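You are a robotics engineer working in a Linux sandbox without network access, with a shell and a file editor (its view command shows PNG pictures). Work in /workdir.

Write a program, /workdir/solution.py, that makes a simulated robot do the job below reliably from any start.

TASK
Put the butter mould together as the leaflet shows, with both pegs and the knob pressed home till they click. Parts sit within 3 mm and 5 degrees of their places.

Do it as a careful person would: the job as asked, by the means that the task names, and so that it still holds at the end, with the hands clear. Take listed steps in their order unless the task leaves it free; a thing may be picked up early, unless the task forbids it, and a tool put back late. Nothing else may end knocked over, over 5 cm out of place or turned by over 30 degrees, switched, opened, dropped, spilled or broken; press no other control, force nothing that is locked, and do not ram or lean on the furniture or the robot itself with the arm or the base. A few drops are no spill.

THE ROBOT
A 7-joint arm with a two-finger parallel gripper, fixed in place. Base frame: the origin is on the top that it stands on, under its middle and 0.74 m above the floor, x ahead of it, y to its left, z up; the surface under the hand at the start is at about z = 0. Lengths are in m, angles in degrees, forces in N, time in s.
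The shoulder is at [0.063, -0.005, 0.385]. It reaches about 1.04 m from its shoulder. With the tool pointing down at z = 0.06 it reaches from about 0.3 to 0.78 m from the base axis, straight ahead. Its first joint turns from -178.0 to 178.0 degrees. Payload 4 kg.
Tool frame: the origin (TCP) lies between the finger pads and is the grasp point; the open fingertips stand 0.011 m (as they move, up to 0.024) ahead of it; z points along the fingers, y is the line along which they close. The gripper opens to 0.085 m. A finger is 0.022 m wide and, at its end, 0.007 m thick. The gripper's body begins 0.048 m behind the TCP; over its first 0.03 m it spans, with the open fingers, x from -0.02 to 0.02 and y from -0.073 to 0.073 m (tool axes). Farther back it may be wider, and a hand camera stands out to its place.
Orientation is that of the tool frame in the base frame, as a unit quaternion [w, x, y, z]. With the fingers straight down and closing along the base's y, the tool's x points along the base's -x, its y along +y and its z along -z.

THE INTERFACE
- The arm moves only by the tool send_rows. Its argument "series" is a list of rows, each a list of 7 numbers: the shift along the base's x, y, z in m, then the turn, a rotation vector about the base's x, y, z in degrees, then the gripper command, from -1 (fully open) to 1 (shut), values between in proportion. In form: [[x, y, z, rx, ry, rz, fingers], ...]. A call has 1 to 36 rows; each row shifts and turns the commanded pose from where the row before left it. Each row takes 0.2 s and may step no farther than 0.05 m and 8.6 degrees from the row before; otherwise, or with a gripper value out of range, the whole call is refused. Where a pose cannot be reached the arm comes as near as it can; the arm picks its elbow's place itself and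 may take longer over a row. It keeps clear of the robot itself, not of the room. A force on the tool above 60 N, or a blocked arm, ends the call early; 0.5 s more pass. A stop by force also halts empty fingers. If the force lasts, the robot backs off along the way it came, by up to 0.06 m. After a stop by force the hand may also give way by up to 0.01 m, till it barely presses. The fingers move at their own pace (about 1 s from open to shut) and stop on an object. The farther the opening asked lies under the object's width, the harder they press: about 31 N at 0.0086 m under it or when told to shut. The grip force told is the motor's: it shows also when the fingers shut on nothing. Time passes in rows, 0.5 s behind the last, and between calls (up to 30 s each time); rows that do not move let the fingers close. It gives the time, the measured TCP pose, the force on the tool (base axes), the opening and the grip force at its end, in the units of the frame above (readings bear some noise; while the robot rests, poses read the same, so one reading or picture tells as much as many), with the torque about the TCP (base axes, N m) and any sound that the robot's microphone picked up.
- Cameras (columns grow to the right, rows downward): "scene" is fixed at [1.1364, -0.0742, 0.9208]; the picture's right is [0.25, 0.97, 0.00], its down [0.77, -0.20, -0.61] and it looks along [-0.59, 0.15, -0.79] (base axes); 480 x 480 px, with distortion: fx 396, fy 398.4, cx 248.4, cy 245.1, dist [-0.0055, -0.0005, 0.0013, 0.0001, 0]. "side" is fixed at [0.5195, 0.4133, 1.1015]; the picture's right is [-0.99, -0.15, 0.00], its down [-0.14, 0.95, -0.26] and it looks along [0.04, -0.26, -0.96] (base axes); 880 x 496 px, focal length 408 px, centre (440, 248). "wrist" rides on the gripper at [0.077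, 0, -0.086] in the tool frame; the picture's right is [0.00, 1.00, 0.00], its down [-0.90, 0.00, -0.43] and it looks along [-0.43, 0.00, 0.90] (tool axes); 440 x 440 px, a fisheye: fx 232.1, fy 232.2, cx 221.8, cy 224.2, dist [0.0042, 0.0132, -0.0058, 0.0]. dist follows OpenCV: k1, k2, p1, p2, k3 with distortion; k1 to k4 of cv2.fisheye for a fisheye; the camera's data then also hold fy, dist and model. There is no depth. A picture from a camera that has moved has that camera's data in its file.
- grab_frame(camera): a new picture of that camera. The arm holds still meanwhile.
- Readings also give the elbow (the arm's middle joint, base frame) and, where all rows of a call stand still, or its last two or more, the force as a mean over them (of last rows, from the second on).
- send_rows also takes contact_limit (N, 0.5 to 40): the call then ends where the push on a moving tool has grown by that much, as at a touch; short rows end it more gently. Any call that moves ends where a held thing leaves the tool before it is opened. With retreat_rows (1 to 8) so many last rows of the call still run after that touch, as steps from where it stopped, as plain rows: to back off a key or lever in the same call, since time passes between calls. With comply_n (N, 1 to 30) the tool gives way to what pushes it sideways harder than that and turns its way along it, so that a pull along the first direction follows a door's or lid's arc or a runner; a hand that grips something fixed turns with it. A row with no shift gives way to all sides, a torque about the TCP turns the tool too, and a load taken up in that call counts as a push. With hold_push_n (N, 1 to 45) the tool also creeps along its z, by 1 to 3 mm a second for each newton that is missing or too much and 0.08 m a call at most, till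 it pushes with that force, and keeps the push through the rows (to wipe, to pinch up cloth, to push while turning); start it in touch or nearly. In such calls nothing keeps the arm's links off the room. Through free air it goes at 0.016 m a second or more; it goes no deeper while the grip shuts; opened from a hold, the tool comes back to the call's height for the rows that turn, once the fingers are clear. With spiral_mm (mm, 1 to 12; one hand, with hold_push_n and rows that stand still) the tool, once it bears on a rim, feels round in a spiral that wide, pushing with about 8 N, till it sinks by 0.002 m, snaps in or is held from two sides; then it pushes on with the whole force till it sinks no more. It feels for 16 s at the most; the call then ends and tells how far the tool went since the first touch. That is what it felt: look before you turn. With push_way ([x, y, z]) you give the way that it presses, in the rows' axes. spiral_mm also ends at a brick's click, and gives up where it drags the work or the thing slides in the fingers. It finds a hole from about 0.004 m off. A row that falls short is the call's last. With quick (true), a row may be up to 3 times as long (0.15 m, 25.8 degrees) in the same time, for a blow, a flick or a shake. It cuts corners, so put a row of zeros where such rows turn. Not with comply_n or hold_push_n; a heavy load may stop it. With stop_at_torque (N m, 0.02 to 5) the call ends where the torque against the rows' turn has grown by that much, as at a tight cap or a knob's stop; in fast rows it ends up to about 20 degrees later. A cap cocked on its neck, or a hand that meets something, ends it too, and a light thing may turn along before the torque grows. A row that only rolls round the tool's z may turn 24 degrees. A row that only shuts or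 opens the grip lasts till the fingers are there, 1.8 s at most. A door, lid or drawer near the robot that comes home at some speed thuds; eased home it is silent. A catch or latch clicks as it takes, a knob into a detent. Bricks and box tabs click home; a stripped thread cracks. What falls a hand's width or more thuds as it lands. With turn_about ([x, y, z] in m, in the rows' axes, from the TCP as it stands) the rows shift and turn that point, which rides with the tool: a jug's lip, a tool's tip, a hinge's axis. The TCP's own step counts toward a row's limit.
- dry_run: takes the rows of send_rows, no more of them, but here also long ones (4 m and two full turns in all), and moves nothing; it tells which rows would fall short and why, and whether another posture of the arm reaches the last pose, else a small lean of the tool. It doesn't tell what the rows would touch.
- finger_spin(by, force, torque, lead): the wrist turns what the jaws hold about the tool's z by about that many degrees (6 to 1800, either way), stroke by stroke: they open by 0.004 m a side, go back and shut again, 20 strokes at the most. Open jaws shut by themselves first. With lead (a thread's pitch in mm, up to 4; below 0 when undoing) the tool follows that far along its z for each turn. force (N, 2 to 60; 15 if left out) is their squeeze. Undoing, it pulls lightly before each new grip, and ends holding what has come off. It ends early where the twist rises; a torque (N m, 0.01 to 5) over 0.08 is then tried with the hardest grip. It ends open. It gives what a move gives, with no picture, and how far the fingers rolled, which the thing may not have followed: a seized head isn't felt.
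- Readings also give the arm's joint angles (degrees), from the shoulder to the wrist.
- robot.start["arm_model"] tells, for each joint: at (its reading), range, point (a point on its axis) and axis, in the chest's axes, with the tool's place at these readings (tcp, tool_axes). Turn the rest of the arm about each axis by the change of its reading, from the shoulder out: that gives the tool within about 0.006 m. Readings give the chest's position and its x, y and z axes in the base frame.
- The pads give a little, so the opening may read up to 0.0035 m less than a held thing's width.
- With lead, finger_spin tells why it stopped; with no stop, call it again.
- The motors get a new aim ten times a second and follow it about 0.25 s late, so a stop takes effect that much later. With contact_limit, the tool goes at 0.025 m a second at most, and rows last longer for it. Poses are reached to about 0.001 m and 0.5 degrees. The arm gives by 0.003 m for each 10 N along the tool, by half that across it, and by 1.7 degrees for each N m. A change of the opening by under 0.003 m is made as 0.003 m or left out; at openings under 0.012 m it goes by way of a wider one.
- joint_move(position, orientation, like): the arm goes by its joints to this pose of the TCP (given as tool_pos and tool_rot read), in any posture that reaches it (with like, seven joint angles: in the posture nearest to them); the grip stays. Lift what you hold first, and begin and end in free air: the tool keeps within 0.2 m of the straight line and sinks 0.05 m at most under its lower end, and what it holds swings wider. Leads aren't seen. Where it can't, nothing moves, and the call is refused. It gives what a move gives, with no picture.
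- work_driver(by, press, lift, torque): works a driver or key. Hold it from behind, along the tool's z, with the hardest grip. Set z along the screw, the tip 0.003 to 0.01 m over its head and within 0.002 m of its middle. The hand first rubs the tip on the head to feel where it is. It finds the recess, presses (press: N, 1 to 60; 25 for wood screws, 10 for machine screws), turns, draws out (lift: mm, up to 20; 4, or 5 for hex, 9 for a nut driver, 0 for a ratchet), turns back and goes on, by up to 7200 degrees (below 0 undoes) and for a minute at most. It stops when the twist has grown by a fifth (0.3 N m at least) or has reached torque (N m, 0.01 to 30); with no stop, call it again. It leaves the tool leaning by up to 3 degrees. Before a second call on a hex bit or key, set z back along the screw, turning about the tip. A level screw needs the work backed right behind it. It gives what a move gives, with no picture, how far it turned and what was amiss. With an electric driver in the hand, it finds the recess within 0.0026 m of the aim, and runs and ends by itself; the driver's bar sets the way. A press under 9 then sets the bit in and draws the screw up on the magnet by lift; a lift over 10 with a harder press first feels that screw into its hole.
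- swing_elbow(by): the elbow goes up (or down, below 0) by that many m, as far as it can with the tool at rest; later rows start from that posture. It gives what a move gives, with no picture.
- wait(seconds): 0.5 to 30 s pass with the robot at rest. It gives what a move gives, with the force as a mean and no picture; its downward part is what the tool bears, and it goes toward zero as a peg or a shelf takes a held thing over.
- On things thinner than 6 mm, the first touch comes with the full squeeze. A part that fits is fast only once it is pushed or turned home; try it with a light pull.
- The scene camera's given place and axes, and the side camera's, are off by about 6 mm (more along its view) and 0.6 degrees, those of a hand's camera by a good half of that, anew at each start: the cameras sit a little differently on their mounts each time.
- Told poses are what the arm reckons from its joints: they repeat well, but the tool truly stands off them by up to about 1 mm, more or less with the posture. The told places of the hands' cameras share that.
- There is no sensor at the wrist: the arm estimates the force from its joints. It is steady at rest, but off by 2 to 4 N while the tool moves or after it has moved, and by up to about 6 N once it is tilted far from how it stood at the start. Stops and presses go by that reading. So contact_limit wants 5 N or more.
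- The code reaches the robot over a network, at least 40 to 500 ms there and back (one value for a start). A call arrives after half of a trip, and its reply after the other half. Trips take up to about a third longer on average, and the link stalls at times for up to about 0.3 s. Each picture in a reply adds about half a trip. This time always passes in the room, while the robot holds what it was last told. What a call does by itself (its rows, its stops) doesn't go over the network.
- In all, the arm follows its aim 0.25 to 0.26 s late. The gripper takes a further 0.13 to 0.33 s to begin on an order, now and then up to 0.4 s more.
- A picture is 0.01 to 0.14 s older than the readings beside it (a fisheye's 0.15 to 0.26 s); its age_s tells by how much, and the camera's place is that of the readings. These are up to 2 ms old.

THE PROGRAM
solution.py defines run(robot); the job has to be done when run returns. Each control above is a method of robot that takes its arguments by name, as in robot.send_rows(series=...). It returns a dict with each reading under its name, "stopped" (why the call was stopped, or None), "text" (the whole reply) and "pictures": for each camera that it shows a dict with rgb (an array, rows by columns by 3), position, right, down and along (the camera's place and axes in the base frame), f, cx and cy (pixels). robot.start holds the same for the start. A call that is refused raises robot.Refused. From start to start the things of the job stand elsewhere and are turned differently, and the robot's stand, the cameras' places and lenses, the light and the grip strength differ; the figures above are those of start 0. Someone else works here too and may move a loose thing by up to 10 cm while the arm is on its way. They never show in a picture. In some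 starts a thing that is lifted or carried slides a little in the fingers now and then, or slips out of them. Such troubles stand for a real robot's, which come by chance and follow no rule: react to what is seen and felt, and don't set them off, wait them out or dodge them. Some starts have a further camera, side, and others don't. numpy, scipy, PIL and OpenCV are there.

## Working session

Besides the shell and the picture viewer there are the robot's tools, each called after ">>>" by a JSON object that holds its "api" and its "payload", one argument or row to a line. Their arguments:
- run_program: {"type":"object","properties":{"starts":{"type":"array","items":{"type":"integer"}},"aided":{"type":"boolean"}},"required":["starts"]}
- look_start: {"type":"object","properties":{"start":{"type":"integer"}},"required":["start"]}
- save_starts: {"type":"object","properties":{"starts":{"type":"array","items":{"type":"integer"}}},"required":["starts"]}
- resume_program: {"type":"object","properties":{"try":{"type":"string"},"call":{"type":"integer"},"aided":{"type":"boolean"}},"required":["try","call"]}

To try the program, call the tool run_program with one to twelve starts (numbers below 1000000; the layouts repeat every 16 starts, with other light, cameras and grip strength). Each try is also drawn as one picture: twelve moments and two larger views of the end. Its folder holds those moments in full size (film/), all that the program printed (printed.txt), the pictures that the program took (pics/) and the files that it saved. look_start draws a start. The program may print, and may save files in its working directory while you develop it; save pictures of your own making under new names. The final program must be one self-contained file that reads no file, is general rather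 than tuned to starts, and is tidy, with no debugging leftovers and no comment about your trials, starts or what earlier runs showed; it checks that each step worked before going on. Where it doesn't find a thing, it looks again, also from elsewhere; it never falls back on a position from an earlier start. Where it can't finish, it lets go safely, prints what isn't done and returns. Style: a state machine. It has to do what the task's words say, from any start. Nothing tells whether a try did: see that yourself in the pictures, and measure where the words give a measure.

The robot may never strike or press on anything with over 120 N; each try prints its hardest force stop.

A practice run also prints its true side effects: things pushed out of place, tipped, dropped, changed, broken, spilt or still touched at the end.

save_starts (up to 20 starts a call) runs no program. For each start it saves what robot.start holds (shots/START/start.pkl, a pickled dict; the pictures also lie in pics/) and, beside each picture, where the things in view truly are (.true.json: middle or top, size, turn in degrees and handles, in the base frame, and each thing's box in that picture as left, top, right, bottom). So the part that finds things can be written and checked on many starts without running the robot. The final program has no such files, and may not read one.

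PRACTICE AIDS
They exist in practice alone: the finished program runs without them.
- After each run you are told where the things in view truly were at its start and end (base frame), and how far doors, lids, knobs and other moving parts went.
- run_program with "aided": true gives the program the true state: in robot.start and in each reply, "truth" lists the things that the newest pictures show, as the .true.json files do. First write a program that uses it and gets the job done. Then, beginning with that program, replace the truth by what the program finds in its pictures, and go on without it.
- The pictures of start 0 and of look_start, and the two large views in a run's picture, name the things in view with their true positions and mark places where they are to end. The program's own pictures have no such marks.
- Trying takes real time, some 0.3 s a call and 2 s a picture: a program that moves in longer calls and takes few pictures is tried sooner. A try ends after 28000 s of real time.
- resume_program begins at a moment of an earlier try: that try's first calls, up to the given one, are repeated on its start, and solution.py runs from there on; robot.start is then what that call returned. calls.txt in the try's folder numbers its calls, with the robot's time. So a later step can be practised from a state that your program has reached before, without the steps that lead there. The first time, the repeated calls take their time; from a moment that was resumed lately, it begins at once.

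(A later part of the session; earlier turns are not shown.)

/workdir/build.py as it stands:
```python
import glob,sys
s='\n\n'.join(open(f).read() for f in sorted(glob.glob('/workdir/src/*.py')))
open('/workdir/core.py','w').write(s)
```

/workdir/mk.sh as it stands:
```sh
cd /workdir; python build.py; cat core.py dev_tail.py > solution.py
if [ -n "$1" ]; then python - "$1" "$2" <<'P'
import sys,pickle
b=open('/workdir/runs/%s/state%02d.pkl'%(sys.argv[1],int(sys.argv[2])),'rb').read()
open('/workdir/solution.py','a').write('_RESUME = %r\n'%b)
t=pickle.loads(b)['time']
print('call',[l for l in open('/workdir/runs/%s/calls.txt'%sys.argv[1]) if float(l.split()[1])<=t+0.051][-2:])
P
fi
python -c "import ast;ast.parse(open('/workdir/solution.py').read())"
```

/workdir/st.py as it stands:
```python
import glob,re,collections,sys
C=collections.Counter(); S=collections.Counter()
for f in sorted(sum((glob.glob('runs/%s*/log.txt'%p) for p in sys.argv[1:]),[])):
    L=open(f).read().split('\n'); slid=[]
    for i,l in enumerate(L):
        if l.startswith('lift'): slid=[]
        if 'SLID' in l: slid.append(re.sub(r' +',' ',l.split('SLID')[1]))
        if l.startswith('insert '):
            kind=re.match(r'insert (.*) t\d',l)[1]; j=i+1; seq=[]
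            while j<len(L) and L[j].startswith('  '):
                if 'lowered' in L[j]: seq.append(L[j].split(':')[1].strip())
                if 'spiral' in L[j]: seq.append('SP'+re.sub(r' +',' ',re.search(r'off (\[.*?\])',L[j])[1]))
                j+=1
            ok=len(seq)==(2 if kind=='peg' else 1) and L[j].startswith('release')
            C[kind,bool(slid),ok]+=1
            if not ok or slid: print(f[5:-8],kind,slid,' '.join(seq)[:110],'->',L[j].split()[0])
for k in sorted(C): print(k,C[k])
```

>>> {"api": "run_program", "payload": {
  "starts": [200,201,202,203,204,205,206,207,208,209],
  "aided": false
}}

```text
start 200: the program ran to its end; ended at 1174 s after 535 calls; force stops 0; side effects: none; picture: runs/028_start200/film.png
truly, at the start (base frame, m): butter mould base middle [0.532, 0.04, 0.045], turned 133.0 degrees; long side middle [0.694, -0.206, 0.04], turned 131.0 degrees; short end middle [0.776, -0.135, 0.037], turned 131.0 degrees; long side middle [0.735, -0.17, 0.04], turned 131.0 degrees; short end middle [0.817, -0.099, 0.037], turned 131.0 degrees; carved block middle [0.415, 0.199, 0.018], turned 130.0 degrees; plunger middle [0.299, 0.295, 0.052], turned 135.0 degrees; yoke middle [0.281, 0.189, 0.022], turned 135.0 degrees; stop collar middle [0.423, 0.365, 0.006], turned 66.0 degrees; yoke peg middle [0.453, 0.315, 0.011], turned 13.0 degrees; yoke peg middle [0.588, 0.294, 0.009], turned 180.0 degrees; plunger knob middle [0.34, 0.415, 0.023], turned 124.0 degrees; leaflet middle [0.441, -0.356, 0.133], turned 137.0 degrees; slotted board middle [0.755, -0.153, 0.009], turned 131.0 degrees
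truly, at the end (base frame, m): butter mould base middle [0.532, 0.04, 0.045], turned 133.0 degrees; long side middle [0.556, 0.062, 0.058], turned 133.0 degrees; short end middle [0.57, -0.001, 0.061], turned -137.0 degrees; long side middle [0.509, 0.018, 0.058], turned 133.0 degrees; short end middle [0.494, 0.081, 0.061], turned 43.0 degrees; carved block middle [0.532, 0.04, 0.036], turned 133.0 degrees; plunger middle [0.532, 0.04, 0.09], turned 133.0 degrees; yoke middle [0.532, 0.04, 0.096], turned 133.0 degrees; stop collar middle [0.532, 0.04, 0.108], turned 58.0 degrees; yoke peg middle [0.597, -0.03, 0.097], turned -48.0 degrees; yoke peg middle [0.467, 0.111, 0.097], turned 145.0 degrees; plunger knob middle [0.532, 0.04, 0.137], turned 81.0 degrees; butter board middle [0.343, 0.251, 0.013], turned 135.0 degrees; slotted board middle [0.755, -0.153, 0.009], turned 131.0 degrees
The butter mould is put together.
| | | | | | | | lay_down locate recover inspect lay_down locate | | | | t1174 MB 265

start 201: the program ran to its end; ended at 925 s after 498 calls; force stops 0; side effects: none; picture: runs/028_start201/film.png
truly, at the start (base frame, m): butter mould base middle [0.516, -0.05, 0.045], turned 135.0 degrees; long side middle [0.702, -0.269, 0.04], turned 128.0 degrees; short end middle [0.787, -0.202, 0.037], turned 128.0 degrees; long side middle [0.745, -0.235, 0.04], turned 128.0 degrees; short end middle [0.829, -0.169, 0.037], turned 128.0 degrees; carved block middle [0.38, 0.16, 0.018], turned 175.0 degrees; plunger middle [0.263, 0.358, 0.044], turned 139.0 degrees; yoke middle [0.281, 0.118, 0.022], turned 135.0 degrees; stop collar middle [0.455, 0.242, 0.013], turned 146.0 degrees; yoke peg middle [0.509, 0.183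, 0.012], turned 14.0 degrees; yoke peg middle [0.409, 0.342, 0.009], turned -93.0 degrees; plunger knob middle [0.386, 0.369, 0.015], turned -150.0 degrees; leaflet middle [0.445, -0.445, 0.133], turned 142.0 degrees
truly, at the end (base frame, m): butter mould base middle [0.516, -0.049, 0.045], turned 135.0 degrees; long side middle [0.539, -0.027, 0.058], turned 135.0 degrees; short end middle [0.556, -0.089, 0.061], turned 45.0 degrees; long side middle [0.494, -0.072, 0.058], turned 135.0 degrees; short end middle [0.477, -0.01, 0.061], turned 45.0 degrees; carved block middle [0.516, -0.049, 0.036], turned 135.0 degrees; plunger middle [0.516, -0.05, 0.09], turned 135.0 degrees; yoke middle [0.516, -0.05, 0.096], turned 135.0 degrees; stop collar middle [0.516, -0.05, 0.108], turned 150.0 degrees; yoke peg middle [0.448, 0.018, 0.097], turned 90.0 degrees; yoke peg middle [0.584, -0.117, 0.097], turned -167.0 degrees; plunger knob middle [0.516, -0.05, 0.137], turned -148.0 degrees; butter board middle [0.343, 0.18, 0.013], turned 135.0 degrees; slotted board middle [0.766, -0.219, 0.009], turned 128.0 degrees
The butter mould is put together.
| | | | | | | | lay_down locate | | inspect | | t925 MB 248

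start 202: the program ran to its end; ended at 1157 s after 559 calls; force stops 0; side effects: none; picture: runs/028_start202/film.png
truly, at the start (base frame, m): butter mould base middle [0.522, 0.037, 0.045], turned 129.0 degrees; long side middle [0.691, -0.18, 0.04], turned 128.0 degrees; short end middle [0.777, -0.114, 0.037], turned 128.0 degrees; long side middle [0.734, -0.147, 0.04], turned 128.0 degrees; short end middle [0.819, -0.08, 0.037], turned 128.0 degrees; carved block middle [0.387, 0.207, 0.018], turned 135.0 degrees; plunger middle [0.255, 0.409, 0.044], turned 26.0 degrees; yoke middle [0.281, 0.189, 0.022], turned 135.0 degrees; stop collar middle [0.388, 0.356, 0.014], turned 47.0 degrees; yoke peg middle [0.575, 0.311, 0.009], turned 21.0 degrees; yoke peg middle [0.402, 0.288, 0.017], turned 57.0 degrees; plunger knob middle [0.305, 0.301, 0.023], turned -28.0 degrees; butter board middle [0.343, 0.251, 0.013], turned 135.0 degrees
truly, at the end (base frame, m): butter mould base middle [0.522, 0.037, 0.045], turned 129.0 degrees; long side middle [0.547, 0.058, 0.058], turned 129.0 degrees; short end middle [0.558, -0.006, 0.061], turned -141.0 degrees; long side middle [0.498, 0.017, 0.058], turned 129.0 degrees; short end middle [0.487, 0.081, 0.061], turned 39.0 degrees; carved block middle [0.523, 0.037, 0.036], turned 129.0 degrees; plunger middle [0.522, 0.038, 0.09], turned -51.0 degrees; yoke middle [0.522, 0.038, 0.096], turned 129.0 degrees; stop collar middle [0.522, 0.038, 0.108], turned 41.0 degrees; yoke peg middle [0.462, 0.112, 0.097], turned -66.0 degrees; yoke peg middle [0.583, -0.037, 0.097], turned 85.0 degrees; plunger knob middle [0.522, 0.038, 0.137], turned -65.0 degrees; butter board middle [0.343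, 0.251, 0.013], turned 135.0 degrees; slotted board middle [0.755, -0.13, 0.009], turned 128.0 degrees
The butter mould is put together.
| inspect align insert | | | | | | align | lay_down locate | inspect | | inspect | t1157 MB 275

start 203: the program ran to its end; ended at 914 s after 515 calls; force stops 0; side effects: none; picture: runs/028_start203/film.png
truly, at the start (base frame, m): butter mould base middle [0.482, 0.149, 0.045], turned 140.0 degrees; long side middle [0.676, -0.094, 0.04], turned 140.0 degrees; short end middle [0.745, -0.012, 0.037], turned 140.0 degrees; long side middle [0.71, -0.053, 0.04], turned 140.0 degrees; short end middle [0.78, 0.03, 0.037], turned 140.0 degrees; carved block middle [0.349, 0.319, 0.018], turned 134.0 degrees; plunger middle [0.182, 0.483, 0.044], turned -134.0 degrees; yoke middle [0.243, 0.303, 0.022], turned 134.0 degrees; stop collar middle [0.348, 0.405, 0.014], turned 32.0 degrees; yoke peg middle [0.429, 0.358, 0.031], turned 134.0 degrees; yoke peg middle [0.51, 0.421, 0.009], turned 22.0 degrees; plunger knob middle [0.333, 0.468, 0.023], turned -125.0 degrees; butter board middle [0.306, 0.364, 0.013], turned 134.0 degrees
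truly, at the end (base frame, m): butter mould base middle [0.482, 0.149, 0.045], turned 140.0 degrees; long side middle [0.503, 0.174, 0.058], turned 140.0 degrees; short end middle [0.525, 0.113, 0.061], turned -131.0 degrees; long side middle [0.461, 0.125, 0.058], turned 140.0 degrees; short end middle [0.439, 0.186, 0.061], turned -130.0 degrees; carved block middle [0.482, 0.149, 0.036], turned -40.0 degrees; plunger middle [0.482, 0.149, 0.09], turned 140.0 degrees; yoke middle [0.482, 0.149, 0.096], turned 140.0 degrees; stop collar middle [0.482, 0.149, 0.108], turned 37.0 degrees; yoke peg middle [0.555, 0.087, 0.097], turned 139.0 degrees; yoke peg middle [0.409, 0.211, 0.097], turned 15.0 degrees; plunger knob middle [0.482, 0.149, 0.137], turned -124.0 degrees; butter board middle [0.306, 0.364, 0.013], turned 134.0 degrees; slotted board middle [0.728, -0.032, 0.009], turned 140.0 degrees
The butter mould is put together.
| inspect align insert | | | | | | | | | inspect | | t914 MB 260

start 204: the program ran to its end; ended at 1054 s after 557 calls; force stops 0; side effects: none; picture: runs/028_start204/film.png
truly, at the start (base frame, m): butter mould base middle [0.481, 0.127, 0.045], turned 135.0 degrees; long side middle [0.65, -0.09, 0.04], turned 128.0 degrees; short end middle [0.735, -0.023, 0.037], turned 128.0 degrees; long side middle [0.693, -0.057, 0.04], turned 128.0 degrees; short end middle [0.778, 0.01, 0.037], turned 128.0 degrees; carved block middle [0.378, 0.306, 0.018], turned 165.0 degrees; plunger middle [0.252, 0.562, 0.044], turned -158.0 degrees; yoke middle [0.245, 0.295, 0.022], turned 135.0 degrees; stop collar middle [0.374, 0.489, 0.006], turned 41.0 degrees; yoke peg middle [0.447, 0.394, 0.017], turned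 18.0 degrees; yoke peg middle [0.406, 0.435, 0.011], turned -32.0 degrees; plunger knob middle [0.093, 0.393, 0.015], turned -80.0 degrees; leaflet middle [0.355, -0.259, 0.133], turned 148.0 degrees; slotted board middle [0.714, -0.04, 0.009], turned 128.0 degrees
truly, at the end (base frame, m): butter mould base middle [0.481, 0.127, 0.045], turned 135.0 degrees; long side middle [0.504, 0.15, 0.058], turned 135.0 degrees; short end middle [0.521, 0.088, 0.061], turned 45.0 degrees; long side middle [0.458, 0.105, 0.058], turned 135.0 degrees; short end middle [0.441, 0.168, 0.061], turned -135.0 degrees; carved block middle [0.481, 0.127, 0.036], turned 135.0 degrees; plunger middle [0.481, 0.127, 0.09], turned 135.0 degrees; yoke middle [0.481, 0.127, 0.096], turned 135.0 degrees; stop collar middle [0.481, 0.127, 0.108], turned 44.0 degrees; yoke peg middle [0.413, 0.195, 0.097], turned 79.0 degrees; yoke peg middle [0.549, 0.059, 0.097], turned -71.0 degrees; plunger knob middle [0.481, 0.127, 0.137], turned -87.0 degrees; butter board middle [0.308, 0.356, 0.013], turned 135.0 degrees; slotted board middle [0.714, -0.04, 0.009], turned 128.0 degrees
The butter mould is put together.
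| | | | | | | | lay_down recover inspect inspect lay_down locate | lay_down locate | | | t1054 MB 285

start 205: the program ran to its end; ended at 1224 s after 583 calls; force stops 0; side effects: none; picture: runs/028_start205/film.png
truly, at the start (base frame, m): butter mould base middle [0.428, 0.168, 0.045], turned 135.0 degrees; long side middle [0.587, -0.105, 0.04], turned 141.0 degrees; short end middle [0.654, -0.02, 0.037], turned 141.0 degrees; long side middle [0.62, -0.063, 0.04], turned 141.0 degrees; short end middle [0.688, 0.022, 0.037], turned 141.0 degrees; carved block middle [0.281, 0.313, 0.018], turned 135.0 degrees; plunger middle [0.193, 0.401, 0.052], turned 135.0 degrees; yoke middle [0.175, 0.295, 0.022], turned 135.0 degrees; stop collar middle [0.322, 0.473, 0.006], turned -142.0 degrees; yoke peg middle [0.296, 0.392, 0.017], turned 69.0 degrees; yoke peg middle [0.35, 0.4, 0.017], turned 139.0 degrees; plunger knob middle [0.155, 0.536, 0.015], turned -146.0 degrees; slotted board middle [0.637, -0.041, 0.009], turned 141.0 degrees
truly, at the end (base frame, m): butter mould base middle [0.374, 0.134, 0.045], turned 137.0 degrees; long side middle [0.395, 0.158, 0.058], turned 137.0 degrees; short end middle [0.415, 0.096, 0.061], turned -133.0 degrees; long side middle [0.352, 0.111, 0.058], turned 137.0 degrees; short end middle [0.333, 0.173, 0.061], turned -132.0 degrees; carved block middle [0.374, 0.134, 0.036], turned 137.0 degrees; plunger middle [0.374, 0.135, 0.09], turned 137.0 degrees; yoke middle [0.374, 0.134, 0.096], turned 137.0 degrees; stop collar middle [0.374, 0.135, 0.108], turned -137.0 degrees; yoke peg middle [0.444, 0.069, 0.097], turned -136.0 degrees; yoke peg middle [0.303, 0.2, 0.097], turned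 165.0 degrees; plunger knob middle [0.374, 0.135, 0.137], turned -175.0 degrees; butter board middle [0.237, 0.357, 0.013], turned 135.0 degrees; slotted board middle [0.637, -0.041, 0.009], turned 141.0 degrees
The butter mould is put together.
calibrate | | | | | | | | lay_down locate recover inspect lay_down locate | lay_down locate | | | t1224 MB 282

start 206: the program ran to its end; ended at 1196 s after 582 calls; force stops 0; side effects: none; picture: runs/028_start206/film.png
truly, at the start (base frame, m): butter mould base middle [0.441, 0.099, 0.045], turned 53.0 degrees; long side middle [0.698, -0.118, 0.04], turned 128.0 degrees; short end middle [0.783, -0.052, 0.037], turned 128.0 degrees; long side middle [0.741, -0.085, 0.04], turned 128.0 degrees; short end middle [0.826, -0.018, 0.037], turned 128.0 degrees; carved block middle [0.387, 0.278, 0.018], turned 135.0 degrees; plunger middle [0.245, 0.416, 0.05], turned -40.0 degrees; yoke middle [0.281, 0.26, 0.022], turned 135.0 degrees; stop collar middle [0.516, 0.339, 0.01], turned -124.0 degrees; yoke peg middle [0.422, 0.449, 0.009], turned -25.0 degrees; yoke peg middle [0.425, 0.422, 0.011], turned 98.0 degrees; plunger knob middle [0.314, 0.524, 0.015], turned 6.0 degrees; butter board middle [0.343, 0.322, 0.013], turned 135.0 degrees
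truly, at the end (base frame, m): butter mould base middle [0.441, 0.099, 0.045], turned 53.0 degrees; long side middle [0.467, 0.08, 0.058], turned 54.0 degrees; short end middle [0.408, 0.054, 0.061], turned 144.0 degrees; long side middle [0.416, 0.118, 0.058], turned 54.0 degrees; short end middle [0.475, 0.144, 0.061], turned -36.0 degrees; carved block middle [0.442, 0.099, 0.036], turned -127.0 degrees; plunger middle [0.442, 0.1, 0.09], turned -126.0 degrees; yoke middle [0.441, 0.1, 0.096], turned 53.0 degrees; stop collar middle [0.441, 0.1, 0.108], turned -129.0 degrees; yoke peg middle [0.499, 0.176, 0.097], turned -69.0 degrees; yoke peg middle [0.384, 0.022, 0.097], turned -2.0 degrees; plunger knob middle [0.442, 0.1, 0.137], turned -6.0 degrees; butter board middle [0.343, 0.322, 0.013], turned 135.0 degrees
The butter mould is put together.
| | | align | | recover inspect lay_down locate | | | lay_down locate | | inspect align insert | | t1196 MB 299

start 207: the program ran to its end; ended at 876 s after 494 calls; force stops 0; side effects: none; picture: runs/028_start207/film.png
truly, at the start (base frame, m): butter mould base middle [0.42, 0.132, 0.045], turned -134.0 degrees; long side middle [0.599, -0.165, 0.04], turned 140.0 degrees; short end middle [0.668, -0.082, 0.037], turned 140.0 degrees; long side middle [0.634, -0.124, 0.04], turned 140.0 degrees; short end middle [0.703, -0.041, 0.037], turned 140.0 degrees; carved block middle [0.287, 0.238, 0.018], turned 133.0 degrees; plunger middle [0.156, 0.468, 0.044], turned 29.0 degrees; yoke middle [0.18, 0.223, 0.022], turned 133.0 degrees; stop collar middle [0.336, 0.356, 0.014], turned 41.0 degrees; yoke peg middle [0.218, 0.291, 0.017], turned 132.0 degrees; yoke peg middle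 [0.258, 0.332, 0.017], turned 20.0 degrees; plunger knob middle [0.239, 0.479, 0.018], turned 41.0 degrees; butter board middle [0.244, 0.283, 0.013], turned 133.0 degrees
truly, at the end (base frame, m): butter mould base middle [0.42, 0.132, 0.045], turned -134.0 degrees; long side middle [0.443, 0.11, 0.058], turned -134.0 degrees; short end middle [0.381, 0.092, 0.061], turned 136.0 degrees; long side middle [0.397, 0.155, 0.058], turned -134.0 degrees; short end middle [0.459, 0.173, 0.061], turned 136.0 degrees; carved block middle [0.42, 0.132, 0.036], turned 46.0 degrees; plunger middle [0.419, 0.132, 0.09], turned 46.0 degrees; yoke middle [0.42, 0.132, 0.096], turned 46.0 degrees; stop collar middle [0.42, 0.132, 0.108], turned 34.0 degrees; yoke peg middle [0.353, 0.063, 0.097], turned 95.0 degrees; yoke peg middle [0.486, 0.201, 0.097], turned 120.0 degrees; plunger knob middle [0.419, 0.132, 0.137], turned 34.0 degrees; butter board middle [0.244, 0.283, 0.013], turned 133.0 degrees; slotted board middle [0.651, -0.103, 0.009], turned 140.0 degrees
The butter mould is put together.
| | | | align | | | seek_mould align | | | | align | t876 MB 231

start 208: the program ran to its end; ended at 898 s after 493 calls; force stops 0; side effects: none; picture: runs/028_start208/film.png
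truly, at the start (base frame, m): butter mould base middle [0.516, 0.092, 0.045], turned 135.0 degrees; long side middle [0.676, -0.13, 0.04], turned 134.0 degrees; short end middle [0.753, -0.055, 0.037], turned 134.0 degrees; long side middle [0.714, -0.093, 0.04], turned 134.0 degrees; short end middle [0.792, -0.017, 0.037], turned 134.0 degrees; carved block middle [0.407, 0.252, 0.018], turned -30.0 degrees; plunger middle [0.299, 0.366, 0.052], turned 135.0 degrees; yoke middle [0.281, 0.26, 0.022], turned 135.0 degrees; stop collar middle [0.471, 0.376, 0.011], turned -61.0 degrees; yoke peg middle [0.467, 0.318, 0.031], turned 135.0 degrees; yoke peg middle [0.422, 0.432, 0.009], turned -46.0 degrees; plunger knob middle [0.311, 0.436, 0.023], turned -40.0 degrees; butter board middle [0.343, 0.322, 0.013], turned 135.0 degrees
truly, at the end (base frame, m): butter mould base middle [0.516, 0.092, 0.045], turned 135.0 degrees; long side middle [0.539, 0.115, 0.058], turned 135.0 degrees; short end middle [0.557, 0.053, 0.061], turned -135.0 degrees; long side middle [0.494, 0.069, 0.058], turned 135.0 degrees; short end middle [0.477, 0.132, 0.061], turned -135.0 degrees; carved block middle [0.516, 0.092, 0.036], turned -45.0 degrees; plunger middle [0.516, 0.092, 0.09], turned 135.0 degrees; yoke middle [0.517, 0.092, 0.096], turned 135.0 degrees; stop collar middle [0.516, 0.092, 0.108], turned -62.0 degrees; yoke peg middle [0.584, 0.024, 0.097], turned 136.0 degrees; yoke peg middle [0.448, 0.16, 0.097], turned 58.0 degrees; plunger knob middle [0.516, 0.092, 0.137], turned -52.0 degrees; slotted board middle [0.734, -0.074, 0.009], turned 134.0 degrees; butter board middle [0.343, 0.322, 0.013], turned 135.0 degrees
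The butter mould is put together.
| | | | | | | | | lay_down locate | | | t898 MB 212

start 209: the program ran to its end; ended at 940 s after 492 calls; force stops 0; side effects: none; picture: runs/028_start209/film.png
truly, at the start (base frame, m): butter mould base middle [0.524, 0.105, 0.045], turned 138.0 degrees; long side middle [0.684, -0.12, 0.04], turned 135.0 degrees; short end middle [0.761, -0.044, 0.037], turned 135.0 degrees; long side middle [0.722, -0.082, 0.04], turned 135.0 degrees; short end middle [0.799, -0.006, 0.037], turned 135.0 degrees; carved block middle [0.41, 0.296, 0.018], turned 147.0 degrees; plunger middle [0.267, 0.439, 0.05], turned -37.0 degrees; yoke middle [0.281, 0.26, 0.022], turned 135.0 degrees; stop collar middle [0.354, 0.378, 0.014], turned -114.0 degrees; yoke peg middle [0.443, 0.458, 0.009], turned -146.0 degrees; yoke peg middle [0.485, 0.347, 0.017], turned -2.0 degrees; plunger knob middle [0.362, 0.495, 0.015], turned -65.0 degrees; butter board middle [0.343, 0.322, 0.013], turned 135.0 degrees
truly, at the end (base frame, m): butter mould base middle [0.524, 0.105, 0.045], turned 138.0 degrees; long side middle [0.545, 0.129, 0.058], turned 138.0 degrees; short end middle [0.566, 0.068, 0.061], turned -132.0 degrees; long side middle [0.502, 0.081, 0.058], turned 138.0 degrees; short end middle [0.482, 0.143, 0.061], turned 48.0 degrees; carved block middle [0.524, 0.105, 0.036], turned 138.0 degrees; plunger middle [0.524, 0.106, 0.09], turned -42.0 degrees; yoke middle [0.524, 0.106, 0.096], turned 138.0 degrees; stop collar middle [0.524, 0.106, 0.108], turned -114.0 degrees; yoke peg middle [0.452, 0.169, 0.097], turned -138.0 degrees; yoke peg middle [0.596, 0.041, 0.097], turned -98.0 degrees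; plunger knob middle [0.524, 0.106, 0.137], turned -70.0 degrees; slotted board middle [0.741, -0.063, 0.009], turned 135.0 degrees; butter board middle [0.343, 0.322, 0.013], turned 135.0 degrees
The butter mould is put together.
| | | | | | | | lay_down locate | | | | t940 MB 230
```

```bash
cd /workdir; ls; sh mk.sh; wc core.py solution.py; python st.py 028 | tail -40
```

```text
b0.py
b1.py
b2.py
b3.py
build.py
c1.py
c2.py
c3.py
c4.py
c5.py
c6.py
core.py
d2.py
d3.py
d4.py
dev.py
dev_tail.py
drop.py
e1.py
e2.py
e3.py
e4.py
e5.py
e6.py
ed.py
exp1.py
explib.py
h0.py
h1.py
h2.py
h3.py
k1.py
k2.py
k3.py
k4.py
k5.py
k6.py
k7.py
k8.py
lg.sh
m1.py
m2.py
m3.py
meas.py
meas2.py
meas3.py
mk.sh
mount0.pkl
ov.py
p1.py
p2.py
p3.py
p4.py
pics
r1.py
r2.py
r3.py
r4.py
rt3.sh
runs
s1.py
s2.py
shots
solution.py
src
src_old1
src_old2
src_old3
src_old4
src_old5
st.py
st1.py
start0
t1.py
t10.py
t11.py
t12.py
t13.py
t2.py
t3.py
t4.py
t5.py
t6.py
t7.py
t8.py
t9.py
tools.py
v
  2209  13852 111769 core.py
  2353  15326 124090 solution.py
  4562  29178 235859 total
028_start200 peg [] 19.6 17.2 13.8 -> release
028_start202 carved block [] 6.7 SP[-0.2 -6.2 -2.3] -> release
028_start202 yoke [' [-0. 0.1 3.9 -0. 0. -0.1] '] 4.4 -> release
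028_start202 peg [] 19.1 17.2 13.3 -> release
028_start204 long side [' [ 0.1 -0. 5. -0. 0. 0.1] '] 0.3 -> release
028_start204 peg [] 20.4 16.8 16.7 13.9 -> release
028_start205 peg [] 19.9 17.3 13.3 -> release
028_start206 long side [' [-0. -0. 7. -0. -0.1 0.1] '] 0.1 -> release
028_start206 yoke [' [-0.2 -0. 6.4 0. -0.2 0. ] '] 0.8 -> release
028_start206 collar [] 18.7 19.8 4.5 -> release
028_start207 long side [] 3.0 SP[-0.4 1.3 -3.7] -> release
028_start207 short end [' [-0.1 -0. 11. -0. -0.1 -0. ] '] 1.2 -> release
028_start207 plunger [] 41.7 SP[ 1.1 -0.1 -41.7] -> release
028_start207 yoke [' [ 0.4 -0. 1.9 -0. 0.3 -0.3] '] 31.8 SP[ -3. -3.1 -31.2] -> release
028_start207 knob [' [-1.1 -0. 3.8 0. -0. -0. ] '] 11.7 10.9 11.8 12.0 11.6 11.7 1.8 -> release
028_start208 peg [] 27.6 27.4 27.5 27.4 19.9 11.0 -> release
028_start208 peg [] 19.7 17.2 13.7 -> release
028_start209 long side [] 4.0 SP[-0.5 0.3 -3.9] -> release
028_start209 peg [] 19.7 17.2 13.3 -> release
028_start209 peg [] 28.7 29.1 20.0 15.9 -> release
('carved block', False, False) 1
('carved block', False, True) 11
('collar', False, False) 1
('collar', False, True) 10
('knob', False, True) 9
('knob', True, False) 1
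('long side', False, False) 2
('long side', False, True) 16
('long side', True, True) 2
('peg', False, False) 8
('peg', False, True) 12
('plunger', False, False) 1
('plunger', False, True) 9
('short end', False, True) 19
('short end', True, True) 1
('yoke', False, True) 7
('yoke', True, False) 1
('yoke', True, True) 2
```

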